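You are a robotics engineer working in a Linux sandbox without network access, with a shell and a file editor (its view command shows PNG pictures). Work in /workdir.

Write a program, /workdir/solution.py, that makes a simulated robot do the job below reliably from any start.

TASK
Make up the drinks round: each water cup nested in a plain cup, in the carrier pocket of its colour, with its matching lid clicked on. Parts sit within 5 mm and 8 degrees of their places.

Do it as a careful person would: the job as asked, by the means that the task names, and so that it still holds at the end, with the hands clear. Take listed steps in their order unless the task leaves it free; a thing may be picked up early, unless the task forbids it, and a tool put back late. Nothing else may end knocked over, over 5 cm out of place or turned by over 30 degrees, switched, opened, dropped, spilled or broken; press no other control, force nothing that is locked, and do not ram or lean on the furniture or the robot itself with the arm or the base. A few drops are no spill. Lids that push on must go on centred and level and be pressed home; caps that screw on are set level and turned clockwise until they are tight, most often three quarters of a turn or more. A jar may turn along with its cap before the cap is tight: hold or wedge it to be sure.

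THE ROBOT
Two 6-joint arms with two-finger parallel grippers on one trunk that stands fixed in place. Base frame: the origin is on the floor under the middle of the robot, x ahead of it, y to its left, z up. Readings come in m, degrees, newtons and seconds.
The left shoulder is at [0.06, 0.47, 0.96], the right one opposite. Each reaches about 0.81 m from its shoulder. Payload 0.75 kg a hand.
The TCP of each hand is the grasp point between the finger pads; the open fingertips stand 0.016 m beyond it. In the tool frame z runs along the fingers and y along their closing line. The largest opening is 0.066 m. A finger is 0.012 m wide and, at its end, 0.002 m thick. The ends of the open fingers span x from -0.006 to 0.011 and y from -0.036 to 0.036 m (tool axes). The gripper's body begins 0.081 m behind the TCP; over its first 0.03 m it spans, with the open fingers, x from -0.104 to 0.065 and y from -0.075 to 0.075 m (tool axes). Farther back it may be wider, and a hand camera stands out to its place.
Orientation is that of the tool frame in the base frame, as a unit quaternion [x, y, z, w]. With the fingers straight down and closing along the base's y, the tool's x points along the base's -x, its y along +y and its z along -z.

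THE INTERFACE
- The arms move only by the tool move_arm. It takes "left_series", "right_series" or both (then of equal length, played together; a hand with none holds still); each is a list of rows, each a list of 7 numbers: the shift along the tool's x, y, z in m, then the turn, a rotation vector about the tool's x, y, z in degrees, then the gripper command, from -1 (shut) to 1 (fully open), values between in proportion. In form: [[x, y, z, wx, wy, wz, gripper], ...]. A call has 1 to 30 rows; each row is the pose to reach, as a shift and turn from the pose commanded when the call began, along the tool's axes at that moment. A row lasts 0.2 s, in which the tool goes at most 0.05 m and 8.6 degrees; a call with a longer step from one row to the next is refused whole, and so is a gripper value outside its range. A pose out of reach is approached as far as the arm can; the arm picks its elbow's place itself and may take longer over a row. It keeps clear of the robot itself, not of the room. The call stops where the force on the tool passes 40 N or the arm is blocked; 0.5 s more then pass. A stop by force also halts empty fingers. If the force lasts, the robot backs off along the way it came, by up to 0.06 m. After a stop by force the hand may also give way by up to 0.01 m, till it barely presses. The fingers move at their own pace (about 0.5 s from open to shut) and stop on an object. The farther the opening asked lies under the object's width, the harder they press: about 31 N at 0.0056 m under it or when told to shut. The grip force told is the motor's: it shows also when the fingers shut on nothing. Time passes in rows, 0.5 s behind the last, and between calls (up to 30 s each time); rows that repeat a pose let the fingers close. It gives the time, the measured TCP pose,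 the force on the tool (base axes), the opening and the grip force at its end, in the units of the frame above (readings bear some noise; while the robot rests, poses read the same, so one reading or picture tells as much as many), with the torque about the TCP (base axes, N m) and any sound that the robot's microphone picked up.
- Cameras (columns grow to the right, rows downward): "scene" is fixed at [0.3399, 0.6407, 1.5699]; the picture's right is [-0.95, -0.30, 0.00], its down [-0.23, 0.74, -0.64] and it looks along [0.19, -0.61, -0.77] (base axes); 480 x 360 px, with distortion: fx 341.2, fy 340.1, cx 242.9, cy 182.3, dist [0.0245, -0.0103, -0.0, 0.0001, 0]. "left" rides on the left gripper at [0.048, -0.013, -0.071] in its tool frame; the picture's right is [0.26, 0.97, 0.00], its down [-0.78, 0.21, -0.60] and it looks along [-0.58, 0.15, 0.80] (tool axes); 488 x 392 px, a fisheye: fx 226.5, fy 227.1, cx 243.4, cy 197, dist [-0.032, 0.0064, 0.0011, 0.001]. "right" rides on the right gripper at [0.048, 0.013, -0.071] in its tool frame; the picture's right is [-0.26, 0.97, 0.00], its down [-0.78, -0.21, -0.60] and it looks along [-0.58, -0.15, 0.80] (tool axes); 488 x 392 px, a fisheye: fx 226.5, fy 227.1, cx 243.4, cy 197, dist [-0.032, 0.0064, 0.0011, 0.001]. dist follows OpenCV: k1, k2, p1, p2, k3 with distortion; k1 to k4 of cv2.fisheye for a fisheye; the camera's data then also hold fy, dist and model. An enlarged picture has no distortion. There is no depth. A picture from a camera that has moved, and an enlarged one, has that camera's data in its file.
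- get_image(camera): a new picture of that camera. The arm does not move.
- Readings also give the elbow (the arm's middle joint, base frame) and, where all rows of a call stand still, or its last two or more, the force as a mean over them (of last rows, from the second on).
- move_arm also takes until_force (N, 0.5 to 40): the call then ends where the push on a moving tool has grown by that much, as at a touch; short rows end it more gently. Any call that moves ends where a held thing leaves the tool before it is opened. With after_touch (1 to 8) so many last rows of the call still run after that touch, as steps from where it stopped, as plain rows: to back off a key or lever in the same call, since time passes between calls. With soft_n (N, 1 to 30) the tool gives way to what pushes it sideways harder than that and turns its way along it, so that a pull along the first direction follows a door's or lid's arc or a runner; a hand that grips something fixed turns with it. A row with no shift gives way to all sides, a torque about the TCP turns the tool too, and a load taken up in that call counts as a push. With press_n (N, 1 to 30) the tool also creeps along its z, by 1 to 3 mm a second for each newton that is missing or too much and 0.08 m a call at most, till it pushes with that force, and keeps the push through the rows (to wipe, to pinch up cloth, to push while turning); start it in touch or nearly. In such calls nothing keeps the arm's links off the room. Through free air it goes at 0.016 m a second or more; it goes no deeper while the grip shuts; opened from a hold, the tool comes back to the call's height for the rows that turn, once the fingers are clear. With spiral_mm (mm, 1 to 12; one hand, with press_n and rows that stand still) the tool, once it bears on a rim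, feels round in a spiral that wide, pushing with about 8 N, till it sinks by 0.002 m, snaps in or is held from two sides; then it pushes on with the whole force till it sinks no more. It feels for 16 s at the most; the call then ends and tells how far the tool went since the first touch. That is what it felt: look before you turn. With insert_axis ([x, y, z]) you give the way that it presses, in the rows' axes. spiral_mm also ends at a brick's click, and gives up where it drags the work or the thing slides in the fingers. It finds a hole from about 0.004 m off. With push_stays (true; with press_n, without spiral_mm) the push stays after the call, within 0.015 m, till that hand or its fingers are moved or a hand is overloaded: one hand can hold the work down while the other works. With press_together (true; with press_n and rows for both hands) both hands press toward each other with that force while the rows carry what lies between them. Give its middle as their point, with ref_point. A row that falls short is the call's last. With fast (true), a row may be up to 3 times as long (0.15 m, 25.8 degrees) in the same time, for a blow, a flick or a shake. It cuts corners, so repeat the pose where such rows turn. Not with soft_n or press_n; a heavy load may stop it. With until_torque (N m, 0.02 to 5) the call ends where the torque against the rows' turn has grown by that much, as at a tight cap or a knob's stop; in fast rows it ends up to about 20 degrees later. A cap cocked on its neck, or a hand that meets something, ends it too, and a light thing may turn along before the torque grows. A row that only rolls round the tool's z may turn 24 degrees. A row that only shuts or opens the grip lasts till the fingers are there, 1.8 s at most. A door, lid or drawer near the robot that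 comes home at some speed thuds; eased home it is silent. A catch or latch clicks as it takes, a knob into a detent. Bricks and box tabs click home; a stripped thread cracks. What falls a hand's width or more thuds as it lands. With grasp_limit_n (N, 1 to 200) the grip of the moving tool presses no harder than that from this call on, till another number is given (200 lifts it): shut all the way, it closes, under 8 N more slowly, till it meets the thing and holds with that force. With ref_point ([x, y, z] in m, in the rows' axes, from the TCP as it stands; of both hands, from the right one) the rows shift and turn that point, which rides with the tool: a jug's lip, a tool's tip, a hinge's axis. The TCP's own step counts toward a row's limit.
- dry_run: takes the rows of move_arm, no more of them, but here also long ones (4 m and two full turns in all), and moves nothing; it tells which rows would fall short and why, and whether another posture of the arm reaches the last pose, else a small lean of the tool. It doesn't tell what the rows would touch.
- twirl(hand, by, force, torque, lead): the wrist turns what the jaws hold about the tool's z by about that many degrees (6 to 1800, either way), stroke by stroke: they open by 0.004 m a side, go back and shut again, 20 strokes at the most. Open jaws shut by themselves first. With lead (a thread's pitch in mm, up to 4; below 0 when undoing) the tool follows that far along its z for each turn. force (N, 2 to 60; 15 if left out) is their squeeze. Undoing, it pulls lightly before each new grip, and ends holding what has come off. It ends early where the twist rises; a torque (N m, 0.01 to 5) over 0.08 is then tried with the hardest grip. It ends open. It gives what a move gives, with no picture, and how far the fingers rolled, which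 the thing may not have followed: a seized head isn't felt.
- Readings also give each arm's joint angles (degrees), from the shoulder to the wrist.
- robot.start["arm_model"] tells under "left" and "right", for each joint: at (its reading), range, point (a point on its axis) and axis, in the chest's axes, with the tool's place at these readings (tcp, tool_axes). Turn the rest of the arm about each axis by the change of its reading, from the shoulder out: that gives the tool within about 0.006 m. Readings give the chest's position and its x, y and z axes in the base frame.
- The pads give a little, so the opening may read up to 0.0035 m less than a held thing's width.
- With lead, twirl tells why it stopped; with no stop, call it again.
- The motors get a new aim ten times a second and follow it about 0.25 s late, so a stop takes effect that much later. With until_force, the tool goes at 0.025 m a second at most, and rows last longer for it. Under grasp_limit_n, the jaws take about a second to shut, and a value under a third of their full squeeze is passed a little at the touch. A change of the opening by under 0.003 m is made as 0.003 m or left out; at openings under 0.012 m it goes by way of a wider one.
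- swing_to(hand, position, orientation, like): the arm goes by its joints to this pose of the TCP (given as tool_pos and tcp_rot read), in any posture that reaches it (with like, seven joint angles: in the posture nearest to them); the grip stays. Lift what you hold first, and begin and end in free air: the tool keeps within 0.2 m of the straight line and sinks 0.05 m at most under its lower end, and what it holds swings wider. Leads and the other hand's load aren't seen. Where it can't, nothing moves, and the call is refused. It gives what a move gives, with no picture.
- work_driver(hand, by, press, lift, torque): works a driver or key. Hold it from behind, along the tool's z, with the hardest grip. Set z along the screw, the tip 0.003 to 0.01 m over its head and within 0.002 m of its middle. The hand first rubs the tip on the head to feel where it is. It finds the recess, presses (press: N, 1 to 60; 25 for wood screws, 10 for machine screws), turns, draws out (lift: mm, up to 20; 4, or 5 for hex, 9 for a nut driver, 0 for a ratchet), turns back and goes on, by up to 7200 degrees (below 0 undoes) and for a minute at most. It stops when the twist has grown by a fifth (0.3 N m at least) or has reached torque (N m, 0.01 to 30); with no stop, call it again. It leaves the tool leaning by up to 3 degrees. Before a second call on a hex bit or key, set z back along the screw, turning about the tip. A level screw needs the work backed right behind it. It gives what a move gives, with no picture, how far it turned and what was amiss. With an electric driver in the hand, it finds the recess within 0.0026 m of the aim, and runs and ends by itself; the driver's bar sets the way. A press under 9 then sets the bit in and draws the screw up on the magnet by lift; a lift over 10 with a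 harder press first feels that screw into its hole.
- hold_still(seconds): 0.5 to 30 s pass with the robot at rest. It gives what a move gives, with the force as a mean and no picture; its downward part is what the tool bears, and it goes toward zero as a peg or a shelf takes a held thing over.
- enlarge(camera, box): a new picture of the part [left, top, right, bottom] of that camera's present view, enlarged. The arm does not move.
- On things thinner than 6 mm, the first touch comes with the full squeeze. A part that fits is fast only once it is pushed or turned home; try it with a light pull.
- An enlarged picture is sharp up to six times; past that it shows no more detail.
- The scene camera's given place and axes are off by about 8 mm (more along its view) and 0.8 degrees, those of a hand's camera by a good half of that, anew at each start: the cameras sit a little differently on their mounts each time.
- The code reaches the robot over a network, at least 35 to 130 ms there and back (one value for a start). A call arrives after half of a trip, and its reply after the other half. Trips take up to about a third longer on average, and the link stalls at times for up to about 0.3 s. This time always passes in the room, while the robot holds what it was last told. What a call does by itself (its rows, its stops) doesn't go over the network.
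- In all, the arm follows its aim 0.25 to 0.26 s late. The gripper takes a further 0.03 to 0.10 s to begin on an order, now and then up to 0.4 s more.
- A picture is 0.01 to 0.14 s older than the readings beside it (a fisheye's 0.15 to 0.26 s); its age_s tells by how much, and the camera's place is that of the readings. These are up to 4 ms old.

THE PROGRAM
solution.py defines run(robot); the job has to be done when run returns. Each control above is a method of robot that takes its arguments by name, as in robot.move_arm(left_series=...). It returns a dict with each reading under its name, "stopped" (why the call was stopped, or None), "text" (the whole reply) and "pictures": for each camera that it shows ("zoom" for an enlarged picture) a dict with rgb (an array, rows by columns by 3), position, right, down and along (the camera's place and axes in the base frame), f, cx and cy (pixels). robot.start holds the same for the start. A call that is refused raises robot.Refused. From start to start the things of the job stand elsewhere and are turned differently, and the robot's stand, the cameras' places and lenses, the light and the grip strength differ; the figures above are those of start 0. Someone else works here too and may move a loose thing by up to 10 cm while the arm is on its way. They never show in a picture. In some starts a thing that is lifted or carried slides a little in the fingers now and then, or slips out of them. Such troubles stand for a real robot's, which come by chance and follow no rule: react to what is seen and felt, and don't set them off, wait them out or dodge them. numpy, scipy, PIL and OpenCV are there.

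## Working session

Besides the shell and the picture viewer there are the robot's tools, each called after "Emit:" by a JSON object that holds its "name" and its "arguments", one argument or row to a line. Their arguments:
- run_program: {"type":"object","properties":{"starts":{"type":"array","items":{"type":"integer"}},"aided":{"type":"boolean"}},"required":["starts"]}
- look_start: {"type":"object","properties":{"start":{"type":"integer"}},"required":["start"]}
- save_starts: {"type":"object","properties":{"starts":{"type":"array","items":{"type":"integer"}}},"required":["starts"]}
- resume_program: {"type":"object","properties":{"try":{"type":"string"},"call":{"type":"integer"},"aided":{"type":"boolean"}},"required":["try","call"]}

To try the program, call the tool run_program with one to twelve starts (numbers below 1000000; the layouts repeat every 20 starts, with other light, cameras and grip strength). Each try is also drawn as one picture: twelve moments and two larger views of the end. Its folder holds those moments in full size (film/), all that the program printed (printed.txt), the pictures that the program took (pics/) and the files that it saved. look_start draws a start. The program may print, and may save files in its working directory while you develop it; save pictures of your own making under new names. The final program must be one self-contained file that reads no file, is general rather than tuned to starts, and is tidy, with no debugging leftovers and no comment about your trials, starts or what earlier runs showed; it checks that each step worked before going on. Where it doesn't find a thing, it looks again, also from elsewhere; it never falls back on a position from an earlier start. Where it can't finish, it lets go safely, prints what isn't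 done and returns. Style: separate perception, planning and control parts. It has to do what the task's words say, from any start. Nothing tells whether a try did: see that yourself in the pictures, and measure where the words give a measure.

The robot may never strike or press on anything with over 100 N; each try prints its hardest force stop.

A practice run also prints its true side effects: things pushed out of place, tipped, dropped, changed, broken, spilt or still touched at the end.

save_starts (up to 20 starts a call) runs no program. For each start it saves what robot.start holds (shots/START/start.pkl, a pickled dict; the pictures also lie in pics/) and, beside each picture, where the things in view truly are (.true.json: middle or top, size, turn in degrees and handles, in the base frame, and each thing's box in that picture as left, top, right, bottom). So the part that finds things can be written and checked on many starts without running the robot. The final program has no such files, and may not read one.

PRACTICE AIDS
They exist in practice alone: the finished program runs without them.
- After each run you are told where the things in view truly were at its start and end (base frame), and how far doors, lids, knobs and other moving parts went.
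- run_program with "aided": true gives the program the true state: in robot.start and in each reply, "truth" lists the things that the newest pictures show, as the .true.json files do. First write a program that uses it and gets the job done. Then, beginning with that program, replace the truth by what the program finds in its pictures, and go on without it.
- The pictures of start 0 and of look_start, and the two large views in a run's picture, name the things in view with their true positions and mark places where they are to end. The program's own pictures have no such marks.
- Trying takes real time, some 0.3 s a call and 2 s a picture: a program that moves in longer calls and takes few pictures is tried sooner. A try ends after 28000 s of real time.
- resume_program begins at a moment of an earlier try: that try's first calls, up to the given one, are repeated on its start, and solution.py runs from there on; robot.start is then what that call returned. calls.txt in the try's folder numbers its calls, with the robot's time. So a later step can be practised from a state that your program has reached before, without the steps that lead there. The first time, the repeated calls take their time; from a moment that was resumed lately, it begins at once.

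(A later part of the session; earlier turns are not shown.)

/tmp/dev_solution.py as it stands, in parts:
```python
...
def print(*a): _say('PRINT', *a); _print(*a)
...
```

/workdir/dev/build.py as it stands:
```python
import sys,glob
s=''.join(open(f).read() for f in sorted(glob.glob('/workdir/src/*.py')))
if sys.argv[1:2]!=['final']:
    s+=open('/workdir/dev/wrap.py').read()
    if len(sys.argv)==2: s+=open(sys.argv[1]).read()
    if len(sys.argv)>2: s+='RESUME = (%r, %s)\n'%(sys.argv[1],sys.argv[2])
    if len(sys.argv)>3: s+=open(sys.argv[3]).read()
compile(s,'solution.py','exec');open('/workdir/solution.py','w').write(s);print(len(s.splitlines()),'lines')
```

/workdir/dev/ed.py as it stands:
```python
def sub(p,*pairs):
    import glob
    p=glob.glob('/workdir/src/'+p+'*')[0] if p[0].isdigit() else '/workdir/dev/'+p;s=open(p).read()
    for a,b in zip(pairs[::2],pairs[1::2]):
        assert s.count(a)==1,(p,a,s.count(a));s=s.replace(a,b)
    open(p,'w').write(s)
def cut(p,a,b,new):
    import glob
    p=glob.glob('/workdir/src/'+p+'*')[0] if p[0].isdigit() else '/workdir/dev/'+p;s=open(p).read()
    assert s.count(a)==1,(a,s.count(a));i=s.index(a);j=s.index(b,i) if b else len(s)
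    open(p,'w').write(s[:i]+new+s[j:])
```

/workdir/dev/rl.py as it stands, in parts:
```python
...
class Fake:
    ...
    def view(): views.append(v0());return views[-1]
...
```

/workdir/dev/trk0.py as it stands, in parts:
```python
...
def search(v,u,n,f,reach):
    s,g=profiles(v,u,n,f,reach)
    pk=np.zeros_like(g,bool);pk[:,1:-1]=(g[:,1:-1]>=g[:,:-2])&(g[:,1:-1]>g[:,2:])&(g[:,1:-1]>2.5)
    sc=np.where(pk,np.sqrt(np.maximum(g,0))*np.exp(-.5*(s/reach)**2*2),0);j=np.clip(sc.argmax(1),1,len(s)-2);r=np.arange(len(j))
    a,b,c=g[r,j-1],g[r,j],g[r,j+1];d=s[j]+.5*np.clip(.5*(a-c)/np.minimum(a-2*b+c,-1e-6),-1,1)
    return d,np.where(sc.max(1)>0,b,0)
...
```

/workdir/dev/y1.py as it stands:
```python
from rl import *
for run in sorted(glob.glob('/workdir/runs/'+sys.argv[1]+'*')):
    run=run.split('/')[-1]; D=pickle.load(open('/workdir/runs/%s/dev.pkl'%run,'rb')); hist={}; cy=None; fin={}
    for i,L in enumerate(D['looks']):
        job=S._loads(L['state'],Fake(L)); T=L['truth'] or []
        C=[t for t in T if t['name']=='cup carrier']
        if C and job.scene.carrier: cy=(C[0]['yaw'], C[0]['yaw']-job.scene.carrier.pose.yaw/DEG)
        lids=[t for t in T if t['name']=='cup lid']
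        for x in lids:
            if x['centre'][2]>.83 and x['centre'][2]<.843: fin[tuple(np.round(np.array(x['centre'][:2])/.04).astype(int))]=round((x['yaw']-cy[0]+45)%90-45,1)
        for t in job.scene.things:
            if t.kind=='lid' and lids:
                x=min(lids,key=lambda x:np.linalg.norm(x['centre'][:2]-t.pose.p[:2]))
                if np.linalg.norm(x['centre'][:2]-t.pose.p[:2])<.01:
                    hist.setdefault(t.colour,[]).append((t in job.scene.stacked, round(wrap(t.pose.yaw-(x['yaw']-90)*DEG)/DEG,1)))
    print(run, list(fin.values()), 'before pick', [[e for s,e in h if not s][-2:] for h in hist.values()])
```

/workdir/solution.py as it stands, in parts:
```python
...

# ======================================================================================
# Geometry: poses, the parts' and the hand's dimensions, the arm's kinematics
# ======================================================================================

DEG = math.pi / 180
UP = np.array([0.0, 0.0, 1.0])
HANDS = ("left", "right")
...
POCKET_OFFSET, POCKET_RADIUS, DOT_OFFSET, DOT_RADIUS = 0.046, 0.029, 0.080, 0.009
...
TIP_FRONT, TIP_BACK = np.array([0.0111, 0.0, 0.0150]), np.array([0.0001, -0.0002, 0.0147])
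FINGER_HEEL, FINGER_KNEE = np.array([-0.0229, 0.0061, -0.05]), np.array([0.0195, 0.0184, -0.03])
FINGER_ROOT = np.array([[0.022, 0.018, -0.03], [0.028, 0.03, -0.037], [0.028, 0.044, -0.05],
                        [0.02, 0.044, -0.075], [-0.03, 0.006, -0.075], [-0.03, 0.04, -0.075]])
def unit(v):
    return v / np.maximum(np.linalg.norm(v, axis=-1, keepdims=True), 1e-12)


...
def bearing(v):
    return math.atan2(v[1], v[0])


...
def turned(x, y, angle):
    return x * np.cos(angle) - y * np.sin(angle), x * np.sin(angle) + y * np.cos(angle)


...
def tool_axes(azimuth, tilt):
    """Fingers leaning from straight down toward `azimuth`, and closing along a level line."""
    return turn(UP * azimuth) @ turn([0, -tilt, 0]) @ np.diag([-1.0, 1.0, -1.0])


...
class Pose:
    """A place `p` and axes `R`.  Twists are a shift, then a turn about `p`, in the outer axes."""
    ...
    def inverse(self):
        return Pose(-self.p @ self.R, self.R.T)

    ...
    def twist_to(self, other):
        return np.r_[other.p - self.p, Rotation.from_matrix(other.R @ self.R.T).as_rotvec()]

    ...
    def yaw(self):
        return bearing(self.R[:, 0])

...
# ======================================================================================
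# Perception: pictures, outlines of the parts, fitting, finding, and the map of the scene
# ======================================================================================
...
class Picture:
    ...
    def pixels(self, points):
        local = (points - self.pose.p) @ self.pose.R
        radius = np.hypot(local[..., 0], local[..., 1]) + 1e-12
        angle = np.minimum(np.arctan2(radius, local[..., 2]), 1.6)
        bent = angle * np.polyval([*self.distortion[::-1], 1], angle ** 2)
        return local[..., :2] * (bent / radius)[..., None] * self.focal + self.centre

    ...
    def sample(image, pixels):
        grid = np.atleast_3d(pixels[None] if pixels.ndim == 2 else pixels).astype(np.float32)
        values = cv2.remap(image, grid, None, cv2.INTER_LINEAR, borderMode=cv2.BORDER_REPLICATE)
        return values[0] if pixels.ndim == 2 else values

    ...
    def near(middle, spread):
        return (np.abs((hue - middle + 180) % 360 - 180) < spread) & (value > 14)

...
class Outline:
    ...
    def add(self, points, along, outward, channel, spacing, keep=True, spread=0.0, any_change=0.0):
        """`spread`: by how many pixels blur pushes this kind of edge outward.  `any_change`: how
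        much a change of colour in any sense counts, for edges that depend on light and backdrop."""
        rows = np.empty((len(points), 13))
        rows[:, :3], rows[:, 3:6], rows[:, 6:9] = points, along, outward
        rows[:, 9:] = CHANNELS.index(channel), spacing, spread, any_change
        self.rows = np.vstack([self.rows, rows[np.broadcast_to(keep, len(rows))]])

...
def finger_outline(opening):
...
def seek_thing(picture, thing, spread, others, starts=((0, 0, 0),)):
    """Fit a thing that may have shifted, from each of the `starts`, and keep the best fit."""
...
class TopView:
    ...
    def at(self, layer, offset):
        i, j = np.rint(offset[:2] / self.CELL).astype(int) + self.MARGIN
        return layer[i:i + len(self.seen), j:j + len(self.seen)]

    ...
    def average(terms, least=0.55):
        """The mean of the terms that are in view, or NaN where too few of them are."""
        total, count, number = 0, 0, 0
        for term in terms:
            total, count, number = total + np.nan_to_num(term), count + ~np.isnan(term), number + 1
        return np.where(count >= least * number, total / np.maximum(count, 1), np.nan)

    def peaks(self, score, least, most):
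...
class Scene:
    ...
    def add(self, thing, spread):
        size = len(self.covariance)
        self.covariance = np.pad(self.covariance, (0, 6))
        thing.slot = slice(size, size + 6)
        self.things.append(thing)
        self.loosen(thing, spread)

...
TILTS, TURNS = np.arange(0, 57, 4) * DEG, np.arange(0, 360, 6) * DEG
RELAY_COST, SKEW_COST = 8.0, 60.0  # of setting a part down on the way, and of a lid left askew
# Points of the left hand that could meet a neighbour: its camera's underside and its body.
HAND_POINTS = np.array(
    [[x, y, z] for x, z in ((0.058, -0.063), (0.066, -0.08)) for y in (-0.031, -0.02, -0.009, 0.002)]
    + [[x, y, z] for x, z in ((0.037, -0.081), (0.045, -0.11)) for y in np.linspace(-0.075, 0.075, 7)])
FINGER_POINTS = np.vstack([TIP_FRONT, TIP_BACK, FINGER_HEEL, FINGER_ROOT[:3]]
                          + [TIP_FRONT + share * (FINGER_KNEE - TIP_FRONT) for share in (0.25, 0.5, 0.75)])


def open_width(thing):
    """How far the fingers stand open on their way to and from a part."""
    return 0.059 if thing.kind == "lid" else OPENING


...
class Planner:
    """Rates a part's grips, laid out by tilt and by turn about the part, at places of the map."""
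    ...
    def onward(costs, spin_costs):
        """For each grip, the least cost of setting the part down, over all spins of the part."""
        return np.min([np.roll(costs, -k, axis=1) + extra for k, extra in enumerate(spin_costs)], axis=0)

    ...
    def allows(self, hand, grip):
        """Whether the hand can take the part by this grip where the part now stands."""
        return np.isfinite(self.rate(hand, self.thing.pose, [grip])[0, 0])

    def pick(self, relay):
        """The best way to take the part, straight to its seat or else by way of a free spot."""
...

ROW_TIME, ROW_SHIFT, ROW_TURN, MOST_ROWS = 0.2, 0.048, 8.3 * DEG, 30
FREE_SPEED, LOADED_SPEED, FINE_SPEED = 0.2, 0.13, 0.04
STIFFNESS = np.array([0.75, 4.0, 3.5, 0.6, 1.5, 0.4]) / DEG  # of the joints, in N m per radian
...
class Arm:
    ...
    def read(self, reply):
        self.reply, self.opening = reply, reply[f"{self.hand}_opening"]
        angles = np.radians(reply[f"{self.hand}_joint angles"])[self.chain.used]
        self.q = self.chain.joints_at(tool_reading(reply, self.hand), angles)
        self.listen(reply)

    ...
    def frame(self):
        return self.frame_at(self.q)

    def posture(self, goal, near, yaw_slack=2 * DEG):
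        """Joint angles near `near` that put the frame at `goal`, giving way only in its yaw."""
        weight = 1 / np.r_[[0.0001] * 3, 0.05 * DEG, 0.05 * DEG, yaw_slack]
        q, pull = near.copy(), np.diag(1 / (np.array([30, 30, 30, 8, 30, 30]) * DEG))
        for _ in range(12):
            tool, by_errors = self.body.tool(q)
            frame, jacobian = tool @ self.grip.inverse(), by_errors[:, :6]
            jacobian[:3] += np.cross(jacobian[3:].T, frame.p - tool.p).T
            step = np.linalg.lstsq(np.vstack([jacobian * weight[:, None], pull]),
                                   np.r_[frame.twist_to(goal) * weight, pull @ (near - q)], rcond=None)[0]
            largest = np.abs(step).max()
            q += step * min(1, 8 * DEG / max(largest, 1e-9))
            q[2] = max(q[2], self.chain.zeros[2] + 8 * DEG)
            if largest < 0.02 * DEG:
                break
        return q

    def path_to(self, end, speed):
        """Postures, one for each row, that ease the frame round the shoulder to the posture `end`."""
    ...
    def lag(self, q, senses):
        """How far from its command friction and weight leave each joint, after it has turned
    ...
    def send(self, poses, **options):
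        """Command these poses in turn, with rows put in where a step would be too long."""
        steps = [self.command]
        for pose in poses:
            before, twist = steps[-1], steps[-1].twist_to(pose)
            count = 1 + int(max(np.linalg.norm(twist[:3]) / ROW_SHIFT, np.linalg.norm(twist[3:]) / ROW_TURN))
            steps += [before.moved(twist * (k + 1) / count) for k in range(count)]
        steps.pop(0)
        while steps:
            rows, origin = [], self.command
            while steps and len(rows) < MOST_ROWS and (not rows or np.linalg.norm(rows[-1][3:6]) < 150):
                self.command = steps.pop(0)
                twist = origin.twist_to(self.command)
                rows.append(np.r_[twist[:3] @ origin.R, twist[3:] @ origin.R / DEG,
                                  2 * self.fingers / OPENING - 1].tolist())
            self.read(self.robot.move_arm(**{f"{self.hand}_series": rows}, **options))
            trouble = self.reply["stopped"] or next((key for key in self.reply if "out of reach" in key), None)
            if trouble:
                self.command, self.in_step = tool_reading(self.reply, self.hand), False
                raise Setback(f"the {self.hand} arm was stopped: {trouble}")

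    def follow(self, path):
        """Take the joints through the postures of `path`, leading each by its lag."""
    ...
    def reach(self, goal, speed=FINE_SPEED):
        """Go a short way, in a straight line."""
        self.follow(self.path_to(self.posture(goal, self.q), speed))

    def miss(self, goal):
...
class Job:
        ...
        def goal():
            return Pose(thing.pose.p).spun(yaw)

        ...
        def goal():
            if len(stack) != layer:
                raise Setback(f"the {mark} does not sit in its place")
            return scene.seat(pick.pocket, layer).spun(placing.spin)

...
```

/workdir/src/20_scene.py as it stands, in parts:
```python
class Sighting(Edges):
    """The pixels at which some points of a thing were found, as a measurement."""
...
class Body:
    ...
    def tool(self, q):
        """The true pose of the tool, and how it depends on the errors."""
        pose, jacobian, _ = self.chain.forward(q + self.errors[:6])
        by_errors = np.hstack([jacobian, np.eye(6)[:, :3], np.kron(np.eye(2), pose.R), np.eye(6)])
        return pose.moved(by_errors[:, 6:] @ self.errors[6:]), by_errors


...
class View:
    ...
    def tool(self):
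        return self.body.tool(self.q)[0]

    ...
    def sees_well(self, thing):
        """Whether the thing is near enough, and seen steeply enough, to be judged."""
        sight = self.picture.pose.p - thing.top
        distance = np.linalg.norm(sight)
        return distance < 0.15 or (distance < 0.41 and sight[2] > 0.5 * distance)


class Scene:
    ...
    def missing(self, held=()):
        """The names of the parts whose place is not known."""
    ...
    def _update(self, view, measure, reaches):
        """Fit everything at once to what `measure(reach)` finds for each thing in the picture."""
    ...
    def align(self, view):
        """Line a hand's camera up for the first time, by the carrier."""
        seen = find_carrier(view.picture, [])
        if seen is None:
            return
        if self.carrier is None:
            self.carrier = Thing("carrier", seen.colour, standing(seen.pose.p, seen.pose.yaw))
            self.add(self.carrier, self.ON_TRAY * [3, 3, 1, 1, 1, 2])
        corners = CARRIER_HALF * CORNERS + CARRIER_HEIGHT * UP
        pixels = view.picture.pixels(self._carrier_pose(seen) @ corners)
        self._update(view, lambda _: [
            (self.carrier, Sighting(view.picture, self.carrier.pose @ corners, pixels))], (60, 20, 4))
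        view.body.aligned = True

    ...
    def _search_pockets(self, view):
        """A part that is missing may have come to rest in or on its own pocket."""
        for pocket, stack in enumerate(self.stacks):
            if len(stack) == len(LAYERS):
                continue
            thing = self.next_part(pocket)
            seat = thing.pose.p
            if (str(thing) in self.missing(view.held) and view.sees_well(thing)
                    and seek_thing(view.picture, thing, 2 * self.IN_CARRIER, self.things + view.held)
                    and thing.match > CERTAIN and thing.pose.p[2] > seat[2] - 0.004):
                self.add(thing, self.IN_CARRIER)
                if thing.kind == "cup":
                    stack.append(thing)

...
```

```bash
cd /workdir/dev; export OMP_NUM_THREADS=1; python3 s3.py 030 | head -11; python3 s6.py 030 | grep -v "a1 [0-9]" | cut -c1-170; cd ..; for r in 48 50; do grep -v "stops so far" runs/030_start$r/log.txt | grep -B5 -A7 "PRINT Setback: the .* was stopped" | grep -v ODD | cut -c1-150 | sed 's/want.*//'; done
```

```text
45 tilt tipclear fall offs wt pt wyaw pyaw wshift cshift opening z relyaw
[[ 15.8  -0.1  -1.    0.    0.    0.   -3.   -1.    0.    0.   52.8 801.   16. ]
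 [ 16.4   0.2   0.    0.    0.    0.   -1.    0.    0.    0.   53.2 802.   53. ]
 [ 27.9   2.1   0.    0.    0.    0.    0.    0.    1.    0.   53.8 803.  201. ]
 [ 47.3   3.5   1.    1.    1.    1.    1.    0.    1.    0.   54.4 804.  295.2]
 [ 54.2   5.5   3.    1.4   1.    1.    2.    1.    1.4   0.   54.6 805.  358. ]]
030_start33 122 [ 30.6   2.2   2.    1.4   1.    0.   -2.    0.    1.4   0.   53.6 803.  222. ]
030_start44 181 [ 31.6   2.7   2.    1.4   1.    0.   -3.    0.    1.    0.   53.6 803.  204. ]
030_start50 194 [ 35.3   0.5   1.    1.    1.    0.   -1.    0.    1.4   0.   52.8 802.  253. ]
030_start55 254 [ 24.1   3.4  -1.    1.4   0.    0.    1.    0.    1.4   0.   53.3 805.   84. ]
030_start53 126 [ 31.1   0.2   1.    0.    1.    1.    0.    0.    1.4   0.   53.6 803.  136. ]
48 (array([ 5,  8, 11, 14]), array([ 3,  9, 32,  4]))
click 0 48 [ 0.7  0.1 40.7  0.6  0. ] [0.6 0.6 1.2 0.5 0.1]
click 1 48 [-0.1  0.  37.6  0.7  0.1] [0.7 0.7 1.1 0.7 0.3]
click 2 45 [-0.4  0.  36.7  0.6  0.4] [0.6 0.6 0.5 0.5 0.5]
click 3 36 [-0.5 -0.  36.2  0.4  0.2] [0.6 0.5 0.4 0.5 0.4]
none 0 0 nan nan
none 1 0 nan nan
none 2 0 nan nan
none 3 0 nan nan
STEP at call 58
 DELIVER plain cup
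   #59 l move n9 err [-1.7  0.5 -0.1] [0.  0.4 0.2] 
   #60 l move n12 err [-1.3 -0.4 33.9] [-0.2  0.2  0.1] 
PRINT Setback: the left arm was stopped: stopped in row 8 (left hand): the held thing left the tool; the commanded pose is now the measured one
   #61 l move n6 err [ 4.4  0.5 11.9] [ 0.  -1.4  0.1] 
STEP at call 61
 DELIVER plain cup
   #63 l move n1 err [-1.6 -0.  -4.4] [-0.1  0.6 -0.1] 
   #64 l move n12 err [ 0.4 -0.5  0.5] [-0.   0.2 -0.1] 
  #65 LOOK21 l t124 [-0.3  0.9  0.2] [0.  0.  0.1] HELD 0.98 sq0.062 [ 0.1 -0.  -0.2] [-0.  0. -0.] C:91 pc:100 rl:100 yl:100 pc:77 
  steered z0.767 [0.2 0.4 0.5] [-0.1  0.3 -0. ] q [44.7 43.9 67.8  0.  51.7  4.1]
--
  #86 LOOK27 r t159 [-0.3 -0.2 -0.3] [ 0.   0.1 -0.1] HELD 0.88 sq0.058 [0.3 0.4 0.4] [-0.2  0.3 -0. ] C:97 pc:98 pc:100 
STEP at call 86
 DELIVER plain cup
   #87 r move n11 err [ 0.7  7.2 -1.7] [ 0.1 -0.   0.6] 
PRINT Setback: the right arm was stopped: stopped in row 12 (right hand): the held thing left the tool; the commanded pose is now the measured one
STEP at call 87
 DELIVER plain cup
   #89 r move n1 err [-0.9  0.2  4.9] [-0.3 -0.2 -0.1] 
  #90 LOOK28 r t165 [ 0.   0.1 -0.2] [ 0. -0.  0.] HELD 0.94 sq0.035 [0.1 0.4 0.3] [ 0.6 -0.3  0. ] C:99 pc:98 ywc:93 pc:99 
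   #91 r move n9 err [0.  1.8 4.6] [ 0.  -0.4  0. ] 
   #92 r move n1 err [ 0.2 -0.6  3.1] [-0.  -0.2 -0.1] 
  #93 LOOK29 r t170 [-0.2  0.5 -0.3] [-0.   0.1  0. ] HELD 0.88 sq0.041 [-0.6 -0.   1.1] [-0.2 -0.7  0. ] C:95 ywc:90 pc:98 
  #116 LOOK37 l t212 [-0.2  0.   0.1] [ 0. -0. -0.]  C:100 pc:86 
  steered z0.755 [-0.6 -0.7 -0.6] [-0.1  0.1 -0. ] q [31.2 48.4 67.9 -0.2 27.2  3.2]
   #117 fingers 0.055 -> 0.0552 force 0.7 drift [0.9 0.5 1.1]
   #118 l move n9 err [0.8 0.1 1.1] [ 0.1 -0.2 -0.2] 
PRINT Setback: the left arm was stopped: stopped in row 12 (left hand): the held thing left the tool; the commanded pose is now the measured one
STEP at call 118
 DELIVER plain cup
   #120 l move n9 err [-0.3  0.5  2.5] [ 0.1 -0.1  0.1] 
  #121 LOOK38 l t221 [ 0.5 -0.2 -0.1] [-0.1  0.1 -0. ] HELD 0.83 sq0.073 [-0.8 -0.6 -0.1] [-0.2  0.8 -0. ] C:99 bwc:100 rwc:91 gl:100 pc:71 
   #122 l move n9 err [-1.8 -0.7 -0.3] [-0.2  0.4  0.1] 
   #123 l move n1 err [1.3 0.1 1.1] [ 0.2 -0.3 -0.2] 
  #124 LOOK39 l t226 [ 0.1  0.2 -0.1] [ 0. -0.  0.] HELD 0.88 sq0.072 [-0.1 -0.1 -0.1] [-0.1  0.1  0. ] C:97 rl:100 gl:100 pc:85 /workdir/dev/s6.py:25: RuntimeWarning: Mean of empty slice
  for j in (0,1,2,3): P=np.array([c['p'][j] for c in sel if len(c['p'])>j+1]); print(name,j,len(P),np.nanmean(P,0),np.nanstd(P,0))
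numpy/lib/_nanfunctions_impl.py:2015: RuntimeWarning: Degrees of freedom <= 0 for slice.
  var = nanvar(a, axis=axis, dtype=dtype, out=out, ddof=ddof,
```

```bash
cd /workdir; python3 - <<'EOF'
import glob,re,numpy as np
for run in sorted(glob.glob('runs/020_*')+glob.glob('runs/030_*')):
    out=[];cur=None
    for l in open(run+'/log.txt'):
        m=re.search(r'fingers 0.055 -> (\S+) force (\S+)',l)
        if m: out.append('%.1f/%s'%(float(m[1])*1000,m[2]));cur=1
        m=re.search(r'HELD (\S+) sq(\S+)',l)
        if m and cur: out[-1]+='/%.1f'%(float(m[2])*61);cur=None
        if 'PRINT Setback' in l and ('plain' in l or 'left the' in l) and 'moved' not in l: out[-1]+='!'+('miss' if 'missed' in l else 'left' if 'left the' in l else 'nif' if 'not in the f' in l else '?');cur=None if 'missed' in l else cur
    print(run[5:],' '.join(out))
EOF
grep -v "stops so far" runs/030_start46/log.txt | grep -B4 -A3 "PRINT Setback" | cut -c1-190| sed 's/want.*//';grep -v "stops so far" runs/030_start55/log.txt | grep -B22 -A2 "PRINT Setback: the right hand does" | cut -c1-200
```

```text
020_start24 54.5/1.8/4.3 54.2/1.3/3.7 55.0/1.7/3.9 54.8/1.4/4.3
020_start26 54.6/1.3/3.8 54.6/1.4/4.1 54.6/1.8/3.8 54.6/1.7/4.1
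020_start30 54.3/1.8/5.0 54.6/1.4/4.8 54.3/1.7/4.3 54.3/1.6/3.7 54.3/1.7/4.7 54.3/1.0/3.5
020_start31 54.7/2.0/4.5 54.7/1.1/3.0 56.4/1.4/2.9 54.5/1.6/4.7 55.2/1.0/4.0 54.7/1.4/4.3
020_start32 54.8/1.4/3.4 54.9/0.8/4.1 54.6/1.6/4.3 55.0/1.4/4.0
020_start33 54.7/1.7/3.8 54.3/1.2/4.6 54.3/2.2/4.0 55.5/0.1!miss 54.7/1.6/4.6
020_start34 54.7/1.4/4.0 54.1/2.0/4.5 54.7/1.4/4.2 54.4/1.0/4.2
020_start36 54.6/1.1/4.3 54.4/1.8/4.1 54.9/1.6/4.1 54.4/1.2/4.5
020_start39 54.5/1.4/3.7 54.7/1.4/3.4 54.2/1.7/4.6 54.7/1.9/4.3
020_start40 54.5/1.9/4.2 54.2/1.6/3.8 54.6/1.6/3.6 54.8/1.5/4.0 54.2/1.4/4.9
020_start41 54.3/0.9/4.4 54.3/1.3/4.0 54.7/1.1/3.8 52.8/2.6/6.2!nif 54.3/1.9/4.5
020_start42 54.5/1.5/4.0 54.3/1.3/4.4 56.3/1.0/3.1 54.5/1.0/4.2
030_start33 54.7/1.5/3.8 54.3/1.5/4.9 54.7/1.2/3.6 54.7/1.7/4.9
030_start41 54.3/1.0/4.5 54.3/0.9/3.9 54.7/1.2/4.4 54.7/1.5/4.5
030_start43 54.3/0.8/3.7 54.6/1.1/4.1 54.6/1.3/3.9 56.4/1.8/4.0 54.3/1.7/4.6
030_start44 54.9/1.5/3.4 54.6/1.7/3.8 54.6/1.4/4.3 54.6/1.6/3.8
030_start45 54.6/1.2/4.1 54.6/1.2/3.8 54.6/1.2/4.4 54.6/1.0/4.4 54.2/1.3/4.0
030_start46 54.6/2.0/4.2 56.3/1.6/3.7 54.2/1.4/3.8 55.6/0.0!miss 54.6/0.7/3.9
030_start47 54.4/0.6/3.4 54.8/1.1/3.5 54.2/2.0/4.8 54.4/1.3/4.8 54.8/1.4/4.2
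030_start48 55.4/1.2/3.3 55.2/1.2/3.8!left 55.2/1.0/3.5!left 55.7/1.9/3.2 54.6/1.4/4.3
030_start49 54.4/1.8/3.8 54.4/2.0/4.7 54.7/1.1/4.1 54.4/1.4/3.5
030_start50 55.2/1.2/3.4 55.2/0.4!miss 55.2/1.3/3.4 54.4/1.4/4.5 55.2/0.7!left/4.5 54.4/1.5/4.5
030_start53 54.3/1.1/4.4 54.5/1.6/4.5 54.1/1.1/5.2 54.3/1.1/4.5
030_start55 55.2/1.5/3.6 54.6/1.7/4.3 55.2/1.5/3.8 54.6/1.3/4.1
  #106 LOOK32 l t178 [-0.2 -0.1  0. ] [-0.1  0.  -0. ]  pc:88 
  steered z0.755 [ 0.5  0.  -0. ] [ 0.2 -0.2 -1.1] q [ 25.4  22.2 124.    1.7  -6.   -3.6]
   #107 ODD {'stopped': 'stopped in row 7 (left hand): the held thing left the tool; the commanded pose is now the measured one'}
   #107 fingers 0.055 -> 0.0556 force 0.0 drift [ 0.1 -0.8 -0.1]
PRINT Setback: the fingers have missed the plain cup
   #108 fingers 0.066 -> 0.0658 force 0.0 drift [-0.   1.4  0.1]
   #109 l move n9 err [-1.1  0.1 -3.8] [ 0.   0.6 -0.2] 
STEP at call 109
   #155 r move n1 err [0.9 2.5 0.5] [ 0.3 -0.1  0.5] want [0.31, -0.01, -0.07, 3.33, 0.21, -2.74] miss [0.07, 0.0, -0.09, -1.98, -0.06, 1.83] F [-3.6, -6.0, -2.3]
   #156 r move n1 err [0.4 1.3 0.5] [ 0.2 -0.2  0.1] want [0.03, -0.0, 0.09, 2.68, 0.06, -2.29] miss [0.08, -0.07, 0.06, -0.64, -0.16, 0.75] F [4.1, 2.4, 1.9]
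   #157 r move n1 err [-2.3  3.1 -3.1] [0.5 0.5 0.5] want [0.07, 0.07, -0.06, 1.69, 0.16, -1.46] miss [-0.04, 0.42, 0.09, -3.08, 0.01, 2.9] F [-3.0, -3.3, 3.7]
  #158 LOOK51 r t276 [-0.2  0.3 -0.3] [ 0.1 -0.1  0.2]  C:95 bwc:79 gl:100 rwc:82 gwc:87 pc:71 pc:92 
   #159 r move n1 err [ 0.1  2.7 -0.3] [0.4 0.1 0.5] want [-0.02, -0.45, -0.2, 2.77, 0.2, -2.78] miss [-0.0, 0.07, -0.05, -2.63, 0.04, 2.44] F [-1.8, 0.9, -8.9]
   #160 r move n1 err [0.9 2.6 0.7] [ 0.4 -0.2  0.5] want [0.02, -0.07, 0.05, 2.71, -0.04, -2.49] miss [-0.04, -0.03, -0.04, -2.77, -0.11, 2.53] F [4.0, 2.9, -5.7]
   #161 r move n1 err [0.2 3.8 0.2] [ 0.6 -0.   0.7] want [0.03, 0.03, 0.04, 2.74, 0.11, -2.51] miss [-0.0, -0.03, -0.02, -3.65, 0.03, 3.39] F [-2.4, 0.0, -2.0]
   #162 r move n1 err [0.9 3.7 0.7] [ 0.6 -0.2  0.6] want [-0.07, 0.03, 0.02, 3.17, -0.03, -3.06] miss [0.03, -0.06, -0.06, -3.33, -0.04, 3.15] F [-1.0, -0.1, -2.7]
   #163 r move n1 err [0.5 2.1 0.5] [ 0.4 -0.1  0.3] want [-0.04, 0.06, 0.06, 3.25, 0.04, -3.09] miss [-0.03, -0.06, -0.06, -2.11, 0.07, 2.1] F [2.4, 0.0, -0.2]
  #164 LOOK52 r t283 [ 0.1 -0.   0.1] [-0.  0.  0.]  C:97 bwc:80 gl:100 rwc:76 gwc:89 pc:82 pc:90 
   #165 r move n1 err [-0.3  3.4 -1.2] [0.6 0.1 0.3] want [0.15, 0.12, 0.09, 2.78, -0.19, -2.54] miss [0.1, 0.24, 0.04, -2.35, -0.22, 2.5] F [2.3, 1.3, 6.8]
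   #166 r move n1 err [-1.4  1.2 -1.4] [ 0.5  0.3 -0.1] want [-0.07, -0.24, -0.04, 2.57, 0.22, -2.65] miss [-0.12, 0.14, 0.06, -1.64, 0.08, 1.86] F [2.9, 2.1, -8.4]
   #167 r move n1 err [0.6 2.6 0.2] [ 0.6 -0.1  0.5] want [0.18, -0.14, -0.07, 2.12, -0.09, -2.18] miss [-0.16, 0.02, -0.05, -3.53, -0.03, 3.27] F [0.2, -0.7, -8.8]
   #168 r move n1 err [1.  2.7 0.5] [ 0.4 -0.1  0.2] want [0.07, -0.02, 0.06, 2.8, 0.04, -2.77] miss [0.15, 0.01, -0.08, -1.38, -0.08, 1.61] F [1.7, 0.1, -0.8]
   #169 r move n1 err [-0.2  3.5  0.2] [ 0.6 -0.1  0.5] want [-0.05, -0.01, 0.08, 2.12, 0.07, -2.11] miss [0.02, -0.07, 0.1, -3.09, -0.1, 2.98] F [3.0, 3.9, -0.3]
  #170 LOOK53 r t290 [-0.  -0.  -0.2] [-0.  0.  0.]  C:97 bwc:80 gl:100 rwc:75 gwc:89 pc:76 pc:93 
   #171 r move n1 err [-0.6  1.9 -0.2] [0.3 0.1 0.3] want [-0.02, 0.06, -0.11, 2.71, 0.11, -2.7] miss [0.02, -0.03, 0.07, -1.69, 0.02, 1.65] F [-3.0, -4.4, -1.4]
   #172 r move n1 err [0.5 1.1 0.6] [ 0.2 -0.   0.2] want [0.06, 0.03, -0.07, 2.23, -0.02, -2.02] miss [-0.04, -0.09, -0.11, -1.33, 0.19, 1.2] F [-0.6, -3.4, -0.6]
   #173 r move n1 err [ 0.1  2.  -0.7] [ 0.4 -0.1  0.2] want [0.11, 0.09, 0.11, 1.8, -0.19, -1.52] miss [0.03, 0.17, 0.06, -1.63, -0.3, 1.71] F [3.5, 0.8, 6.3]
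   #174 r move n1 err [-0.6  2.9 -0.4] [0.5 0.1 0.5] want [-0.02, -0.17, -0.06, 1.71, 0.3, -1.77] miss [-0.01, 0.01, 0.05, -2.83, 0.05, 2.69] F [1.0, 0.1, -9.5]
   #175 r move n1 err [-0.6  3.2 -0.2] [0.5 0.2 0.4] want [-0.07, -0.01, -0.05, 2.24, -0.05, -2.29] miss [0.07, -0.04, -0.05, -2.56, 0.3, 2.51] F [-2.4, -2.4, -2.6]
  #176 LOOK54 r t298 [-0.  -0.1  0.2] [ 0. -0. -0.]  C:97 bwc:81 gl:100 rwc:77 gwc:91 pc:77 pc:93 
PRINT Setback: the right hand does not come to rest over the red water cup
   #177 r move n9 err [-1.1  1.2 -0.8] [0.3 0.  0.2] want [0.04, -18.28, -4.84, 0.18, 23.12, -0.09] miss [-0.14, -0.05, 0.25, 2.99, -0.15, -3.03] F [0.9, -0.1, -9.5]
STEP at call 177
```

```bash
cd /workdir/dev; python3 - <<'EOF'
from ed import *
sub('40','''    def posture(self, goal, near, yaw_slack=2 * DEG):
        """Joint angles near `near` that put the frame at `goal`, giving way only in its yaw."""
        weight = 1 / np.r_[[0.0001] * 3, 0.05 * DEG, 0.05 * DEG, yaw_slack]
        q, pull = near.copy(), np.diag(1 / (np.array([30, 30, 30, 8, 30, 30]) * DEG))
''','''    def posture(self, goal, near, yaw_slack=2 * DEG, roll_slack=8 * DEG):
        """Joint angles near `near` that put the frame at `goal`.  The slacks tell how freely the
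        frame's yaw may differ, and how freely the forearm may roll."""
        weight = 1 / np.r_[[0.0001] * 3, 0.05 * DEG, 0.05 * DEG, yaw_slack]
        q, pull = near.copy(), np.diag(1 / np.r_[[30 * DEG] * 3, roll_slack, [30 * DEG] * 2])
''','''        """Go a short way, in a straight line."""
        self.follow(self.path_to(self.posture(goal, self.q), speed))
''','''        """Go a short way, in a straight line.  The forearm follows small turns poorly while the
        wrist is straight, so a correction is left to the other joints."""
        correcting = np.linalg.norm(goal.p - self.frame.p) < 0.006
        end = self.posture(goal, self.q, roll_slack=(0.25 if correcting else 8) * DEG)
        self.follow(self.path_to(end, speed))
''')
EOF
python3 build.py final; cd ..; python3 - <<'EOF'
import ast,re,collections
s=open('solution.py').read(); t=ast.parse(s)
words=collections.Counter(re.findall(r'[A-Za-z_]\w*',re.sub(r'#.*','',s)))
defs=set()
for n in ast.walk(t):
    if isinstance(n,(ast.FunctionDef,ast.ClassDef)): defs.add(n.name)
    if isinstance(n,ast.Name) and isinstance(n.ctx,ast.Store): defs.add(n.id)
    if isinstance(n,ast.Attribute) and isinstance(n.ctx,ast.Store): defs.add(n.attr)
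    if isinstance(n,ast.arg): defs.add(n.arg)
print('single use',[d for d in defs if words[d]<2])
for f in ast.walk(t):
    if isinstance(f,ast.FunctionDef):
        st={n.id for n in ast.walk(f) if isinstance(n,ast.Name) and isinstance(n.ctx,ast.Store)}|{a.arg for a in f.args.args}
        ld={n.id for n in ast.walk(f) if isinstance(n,ast.Name) and isinstance(n.ctx,ast.Load)}
        u=st-ld-{'_','self'}
        if u: print(f.name,u)
for i,l in enumerate(s.split('\n'),1):
    if len(l)>100: print(i,len(l),l)
EOF
```

```text
1838 lines
single use ['__matmul__', 'run', '__str__']
508 101         return float(self.extents @ (self.found & (np.abs(self.offsets) < 1.2)) / self.extents.sum())
539 108     prior, outline, fits = np.diag(np.r_[[0.004] * 3, [0.2 * DEG] * 3] ** -2.0), finger_outline(opening), []
601 109     light = np.mean([picture.sample(picture.rgb, picture.pixels(points)).max(1) for points in rings], axis=0)
619 101         self.points = np.stack(np.broadcast_arrays(eye[0] + axis[:, None], eye[1] + axis, height), 2)
676 103         for index in view.peaks(cv2.blur(np.nan_to_num((inside - outside) * on_tray), (3, 3)), 0.6, 2):
696 103         score = sum(view.at(dot, DOT_OFFSET * c) + view.at(pocket, POCKET_OFFSET * c) for c in corners)
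697 109         border = view.average((step(0.089 * out + d * np.cross(UP, out), 0.099 * out + d * np.cross(UP, out))
934 102             (self.carrier, Sighting(view.picture, self.carrier.pose @ corners, pixels))], (60, 20, 4))
942 102             return same + math.cos(seen.pose.yaw + quarters * math.pi / 2 - self.carrier.pose.yaw) / 4
1036 101                     and seek_thing(view.picture, thing, 2 * self.IN_CARRIER, self.things + view.held)
1047 101                        or (thing.kind == "lid" and str(other) == str(thing)) for other in self.loose)
1075 101     [[x, y, z] for x, z in ((0.058, -0.063), (0.066, -0.08)) for y in (-0.031, -0.02, -0.009, 0.002)]
1076 103     + [[x, y, z] for x, z in ((0.037, -0.081), (0.045, -0.11)) for y in np.linspace(-0.075, 0.075, 7)])
1078 107                           + [TIP_FRONT + share * (FINGER_KNEE - TIP_FRONT) for share in (0.25, 0.5, 0.75)])
1165 102         fits = ((elbow > 19 - 5 * leeway) & (room > (2.5 - 1.5 * leeway) * DEG) & (np.abs(spin) < 150)
1188 105         return np.min([np.roll(costs, -k, axis=1) + extra for k, extra in enumerate(spin_costs)], axis=0)
1216 103             after = {hand: np.minimum(after[hand], self.onward(rates[hand], finish)) for hand in HANDS}
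1261 102     return Pose([*(chain.shoulder[:2] + reach * unit(offset)), 1.0], tool_axes(bearing(offset), tilt))
1334 106                                    np.r_[frame.twist_to(goal) * weight, pull @ (near - q)], rcond=None)[0]
1343 102         """Postures, one for each row, that ease the frame round the shoulder to the posture `end`."""
1359 102             place = self.chain.shoulder + [radius * math.cos(angle), radius * math.sin(angle), height]
1367 112         levers = np.linalg.norm((np.array([joints[2], joints[4], tool.p]) - self.chain.shoulder)[:, :2], axis=1)
1390 109             count = 1 + int(max(np.linalg.norm(twist[:3]) / ROW_SHIFT, np.linalg.norm(twist[3:]) / ROW_TURN))
1395 104             while steps and len(rows) < MOST_ROWS and (not rows or np.linalg.norm(rows[-1][3:6]) < 150):
1401 111             trouble = self.reply["stopped"] or next((key for key in self.reply if "out of reach" in key), None)
1415 112         commands = [q - self.lag(q, sense) for q, sense in zip(track, [senses[min(1, len(path) - 1)], *senses])]
1418 104         rolls = math.sin(self.q[4]) ** 2  # with a straight wrist, the two rolls stand in for each other
1429 102         self.follow(self.path_to(self.posture(goal, near), LOADED_SPEED if self.held else FREE_SPEED))
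1473 101         """Press straight down at the frame, by commanding the soft joints beyond the posture `q`."""
1487 101             # The robot takes a soft cup that flexes under the closing fingers for one that has left.
1495 103         """A new picture, with the camera and what the hand holds placed as they are believed to be."""
1657 111         if not Planner(scene, thing, pick.pocket).allows(pick.hand, thing.pose.inverse() @ goal() @ pick.grip):
1752 101         """The pockets that are to be filled next: one layer is finished before the next is begun."""
```

```bash
cd /workdir/dev; python3 - <<'EOF'
from ed import *
sub('10',
'''        return float(self.extents @ (self.found & (np.abs(self.offsets) < 1.2)) / self.extents.sum())''',
'''        on_edge = self.found & (np.abs(self.offsets) < 1.2)
        return float(self.extents @ on_edge / self.extents.sum())''',
'''    prior, outline, fits = np.diag(np.r_[[0.004] * 3, [0.2 * DEG] * 3] ** -2.0), finger_outline(opening), []
''','''    prior = np.diag(np.r_[[0.004] * 3, [0.2 * DEG] * 3] ** -2.0)
    outline, fits = finger_outline(opening), []
''',
'''    light = np.mean([picture.sample(picture.rgb, picture.pixels(points)).max(1) for points in rings], axis=0)
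''','''    light = picture.sample(picture.rgb, picture.pixels(np.array(rings))).max(2).mean(0)
''',
'''        self.points = np.stack(np.broadcast_arrays(eye[0] + axis[:, None], eye[1] + axis, height), 2)
''','''        self.points = np.dstack(np.broadcast_arrays(eye[0] + axis[:, None], eye[1] + axis, height))
''',
'''        for index in view.peaks(cv2.blur(np.nan_to_num((inside - outside) * on_tray), (3, 3)), 0.6, 2):
''','''        score = cv2.blur(np.nan_to_num((inside - outside) * on_tray), (3, 3))
        for index in view.peaks(score, 0.6, 2):
''',
'''        score = sum(view.at(dot, DOT_OFFSET * c) + view.at(pocket, POCKET_OFFSET * c) for c in corners)
        border = view.average((step(0.089 * out + d * np.cross(UP, out), 0.099 * out + d * np.cross(UP, out))
                               for out in sides for d in (-0.06, 0, 0.06)), 0.3)
''','''        score = sum(view.at(dot, DOT_OFFSET * corner) + view.at(pocket, POCKET_OFFSET * corner)
                    for corner in corners)
        border = view.average((step(0.089 * out + along, 0.099 * out + along) for out in sides
                               for along in np.outer((-0.06, 0, 0.06), np.cross(UP, out))), 0.3)
''',
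'# Perception: pictures, outlines of the parts, fitting, finding, and the map of the scene','# Perception, first part: pictures, the outlines of things, fitting them and finding them')
s=open('/workdir/src/20_scene.py').read()
open('/workdir/src/20_scene.py','w').write('''# ======================================================================================
# Perception, second part: the map of the scene, and where the hands truly are in it
# ======================================================================================

'''+s)
sub('20',
'''        self._update(view, lambda _: [
            (self.carrier, Sighting(view.picture, self.carrier.pose @ corners, pixels))], (60, 20, 4))
''','''
        def measure(_):
            yield self.carrier, Sighting(view.picture, self.carrier.pose @ corners, pixels)

        self._update(view, measure, (60, 20, 4))
''',
'''            return same + math.cos(seen.pose.yaw + quarters * math.pi / 2 - self.carrier.pose.yaw) / 4
''','''            turned_by = seen.pose.yaw + quarters * math.pi / 2 - self.carrier.pose.yaw
            return same + math.cos(turned_by) / 4
''',
'''            seat = thing.pose.p
            if (str(thing) in self.missing(view.held) and view.sees_well(thing)
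                    and seek_thing(view.picture, thing, 2 * self.IN_CARRIER, self.things + view.held)
''','''            seat, others = thing.pose.p, self.things + view.held
            if (str(thing) in self.missing(view.held) and view.sees_well(thing)
                    and seek_thing(view.picture, thing, 2 * self.IN_CARRIER, others)
''',
'''                       or (thing.kind == "lid" and str(other) == str(thing)) for other in self.loose)
''','''                       or (thing.kind == "lid" and str(other) == str(thing))
                       for other in self.loose)
''')
cut('30','HAND_POINTS = np.array(','def open_width','''HAND_POINTS = np.array(
    [[x, y, z] for x, z in ((0.058, -0.063), (0.066, -0.08)) for y in np.linspace(-0.031, 0.002, 4)]
    + [[x, y, z] for x, z in ((0.037, -0.081), (0.045, -0.11)) for y in np.arange(-3, 4) * 0.025])
FINGER_POINTS = np.vstack([np.linspace(TIP_FRONT, FINGER_KNEE, 4, endpoint=False),
                           TIP_BACK, FINGER_HEEL, FINGER_ROOT[:3]])


''')
sub('30',
'''        fits = ((elbow > 19 - 5 * leeway) & (room > (2.5 - 1.5 * leeway) * DEG) & (np.abs(spin) < 150)
                & (np.abs(roll) < np.where(bend > 10, 70, 35) + 10 * leeway) & ~flips)
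''','''        fits = ((elbow > 19 - 5 * leeway) & (room > (2.5 - 1.5 * leeway) * DEG) & ~flips
                & (np.abs(roll) < np.where(bend > 10, 70, 35) + 10 * leeway) & (np.abs(spin) < 150))
''',
'''        return np.min([np.roll(costs, -k, axis=1) + extra for k, extra in enumerate(spin_costs)], axis=0)
''','''        spun = [np.roll(costs, -k, axis=1) + extra for k, extra in enumerate(spin_costs)]
        return np.min(spun, axis=0)
''',
'''            after = {hand: np.minimum(after[hand], self.onward(rates[hand], finish)) for hand in HANDS}
''','''            for hand in HANDS:
                after[hand] = np.minimum(after[hand], self.onward(rates[hand], finish))
''',
'''    return Pose([*(chain.shoulder[:2] + reach * unit(offset)), 1.0], tool_axes(bearing(offset), tilt))
''','''    x, y = chain.shoulder[:2] + reach * unit(offset)
    return Pose([x, y, VIEWING_HEIGHT], tool_axes(bearing(offset), tilt))
''',
'''RELAY_COST, SKEW_COST''','''VIEWING_HEIGHT = 1.0
RELAY_COST, SKEW_COST''')
sub('40',
'''            step = np.linalg.lstsq(np.vstack([jacobian * weight[:, None], pull]),
                                   np.r_[frame.twist_to(goal) * weight, pull @ (near - q)], rcond=None)[0]
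''','''            wanted = np.r_[frame.twist_to(goal) * weight, pull @ (near - q)]
            rows = np.vstack([jacobian * weight[:, None], pull])
            step = np.linalg.lstsq(rows, wanted, rcond=None)[0]
''',
'''        """Postures, one for each row, that ease the frame round the shoulder to the posture `end`."""''',
'''        """One posture a row, easing the frame round the shoulder to the posture `end`."""''',
'''            place = self.chain.shoulder + [radius * math.cos(angle), radius * math.sin(angle), height]
''','''            place = self.chain.shoulder + [*turned(radius, 0, angle), height]
''',
'''        levers = np.linalg.norm((np.array([joints[2], joints[4], tool.p]) - self.chain.shoulder)[:, :2], axis=1)
        load = levers @ [0.4, 0.4, 0.2]
''','''        masses = np.array([joints[2], joints[4], tool.p]) - self.chain.shoulder
        load = np.linalg.norm(masses[:, :2], axis=1) @ [0.4, 0.4, 0.2]
''',
'''            count = 1 + int(max(np.linalg.norm(twist[:3]) / ROW_SHIFT, np.linalg.norm(twist[3:]) / ROW_TURN))
''','''            count = 1 + int(max(np.linalg.norm(twist.reshape(2, 3), axis=1) / (ROW_SHIFT, ROW_TURN)))
''',
'''            while steps and len(rows) < MOST_ROWS and (not rows or np.linalg.norm(rows[-1][3:6]) < 150):
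                self.command = steps.pop(0)
                twist = origin.twist_to(self.command)
''','''            twist = np.zeros(6)
            while steps and len(rows) < MOST_ROWS and np.linalg.norm(twist[3:]) < MOST_TURN:
                self.command = steps.pop(0)
                twist = origin.twist_to(self.command)
''',
'''            rows, origin = [], self.command
            twist = np.zeros(6)
''','''            rows, origin, twist = [], self.command, np.zeros(6)
''',
'''ROW_TIME, ROW_SHIFT, ROW_TURN, MOST_ROWS = 0.2, 0.048, 8.3 * DEG, 30
''','''ROW_TIME, ROW_SHIFT, ROW_TURN = 0.2, 0.048, 8.3 * DEG
MOST_ROWS, MOST_TURN = 30, 150 * DEG  # of one call
''',
'''            trouble = self.reply["stopped"] or next((key for key in self.reply if "out of reach" in key), None)
''','''            fell_short = next((key for key in self.reply if "out of reach" in key), None)
            trouble = self.reply["stopped"] or fell_short
''',
'''        commands = [q - self.lag(q, sense) for q, sense in zip(track, [senses[min(1, len(path) - 1)], *senses])]
''','''        senses = [senses[min(1, len(path) - 1)], *senses]
        commands = [q - self.lag(q, sense) for q, sense in zip(track, senses)]
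''',
'''        rolls = math.sin(self.q[4]) ** 2  # with a straight wrist, the two rolls stand in for each other
''','''        rolls = math.sin(self.q[4]) ** 2  # with a straight wrist, one roll stands in for the other
''',
'''        self.follow(self.path_to(self.posture(goal, near), LOADED_SPEED if self.held else FREE_SPEED))
''','''        speed = LOADED_SPEED if self.held else FREE_SPEED
        self.follow(self.path_to(self.posture(goal, near), speed))
''',
'''        """Press straight down at the frame, by commanding the soft joints beyond the posture `q`."""''',
'''        """Press straight down at the frame, by commanding the soft joints past the posture `q`."""''',
'''            # The robot takes a soft cup that flexes under the closing fingers for one that has left.''',
'''            # A soft cup that flexes under the closing fingers can pass for one that has left them.''',
'''        """A new picture, with the camera and what the hand holds placed as they are believed to be."""''',
'''        """A new picture, with the camera and the held part placed as they are believed to be."""''')
sub('50',
'''        if not Planner(scene, thing, pick.pocket).allows(pick.hand, thing.pose.inverse() @ goal() @ pick.grip):
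''','''        grip = thing.pose.inverse() @ goal() @ pick.grip
        if not Planner(scene, thing, pick.pocket).allows(pick.hand, grip):
''',
'''        """The pockets that are to be filled next: one layer is finished before the next is begun."""''',
'''        """The pockets to be filled next: one layer is finished before the next is begun."""''')
sub('40','count = 1 + int(max(np.linalg.norm(twist.reshape(2, 3), axis=1) / (ROW_SHIFT, ROW_TURN)))','shift, angle = np.linalg.norm(twist.reshape(2, 3), axis=1)\n            count = 1 + int(max(shift / ROW_SHIFT, angle / ROW_TURN))')
EOF
python3 build.py final; awk 'length>100{print FILENAME": "FNR": "length}' ../solution.py; OMP_NUM_THREADS=1 python3 rl.py 030_start44 1 3 80 | cut -c1-200; grep -E "LOOK(1|3|80) " ../runs/030_start44/log.txt | cut -c1-200;  OMP_NUM_THREADS=1 python3 y1.py 030_start44 2>&1 | tail -3; python3 build.py
```

```text
1862 lines
1   #8 LOOK0 r t0 [ 3.   9.2 -1.5] [-3.5  0.  -2.7]  C:100 ywc:91 bl:100 MISSING 6
3   #12 LOOK1 r t0 [ 1.6 -1.2  0.6] [ 0.2 -0.2  0.1]  bwc:100 rl:100 gl:100 rwc:100 gwc:100 MISSING 4
80   #256 LOOK2 l t0 [ 0.1 -0.6 -0.3] [ 0.   0.1 -0. ]  C:94 ywc:97 gwc:100 bl:88 rl:99 
  #8 LOOK1 r t16 [ 3.   9.2 -1.5] [-3.5  0.  -2.7]  C:100 ywc:91 bl:100 MISSING 6
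  #12 LOOK3 r t24 [ 1.6 -1.2  0.6] [ 0.2 -0.2  0.1]  bwc:100 rl:100 gl:100 rwc:100 gwc:100 MISSING 4
  #256 LOOK80 l t452 [ 0.1 -0.6 -0.3] [ 0.   0.1 -0. ]  C:94 ywc:97 gwc:100 bl:88 rl:99 
030_start44 [0.0, 0.0, 1.0, -1.0] before pick [[-0.3, -0.2], [0.3, 1.2], [1.7, 1.1], [-0.2, -0.2]]
1981 lines
```

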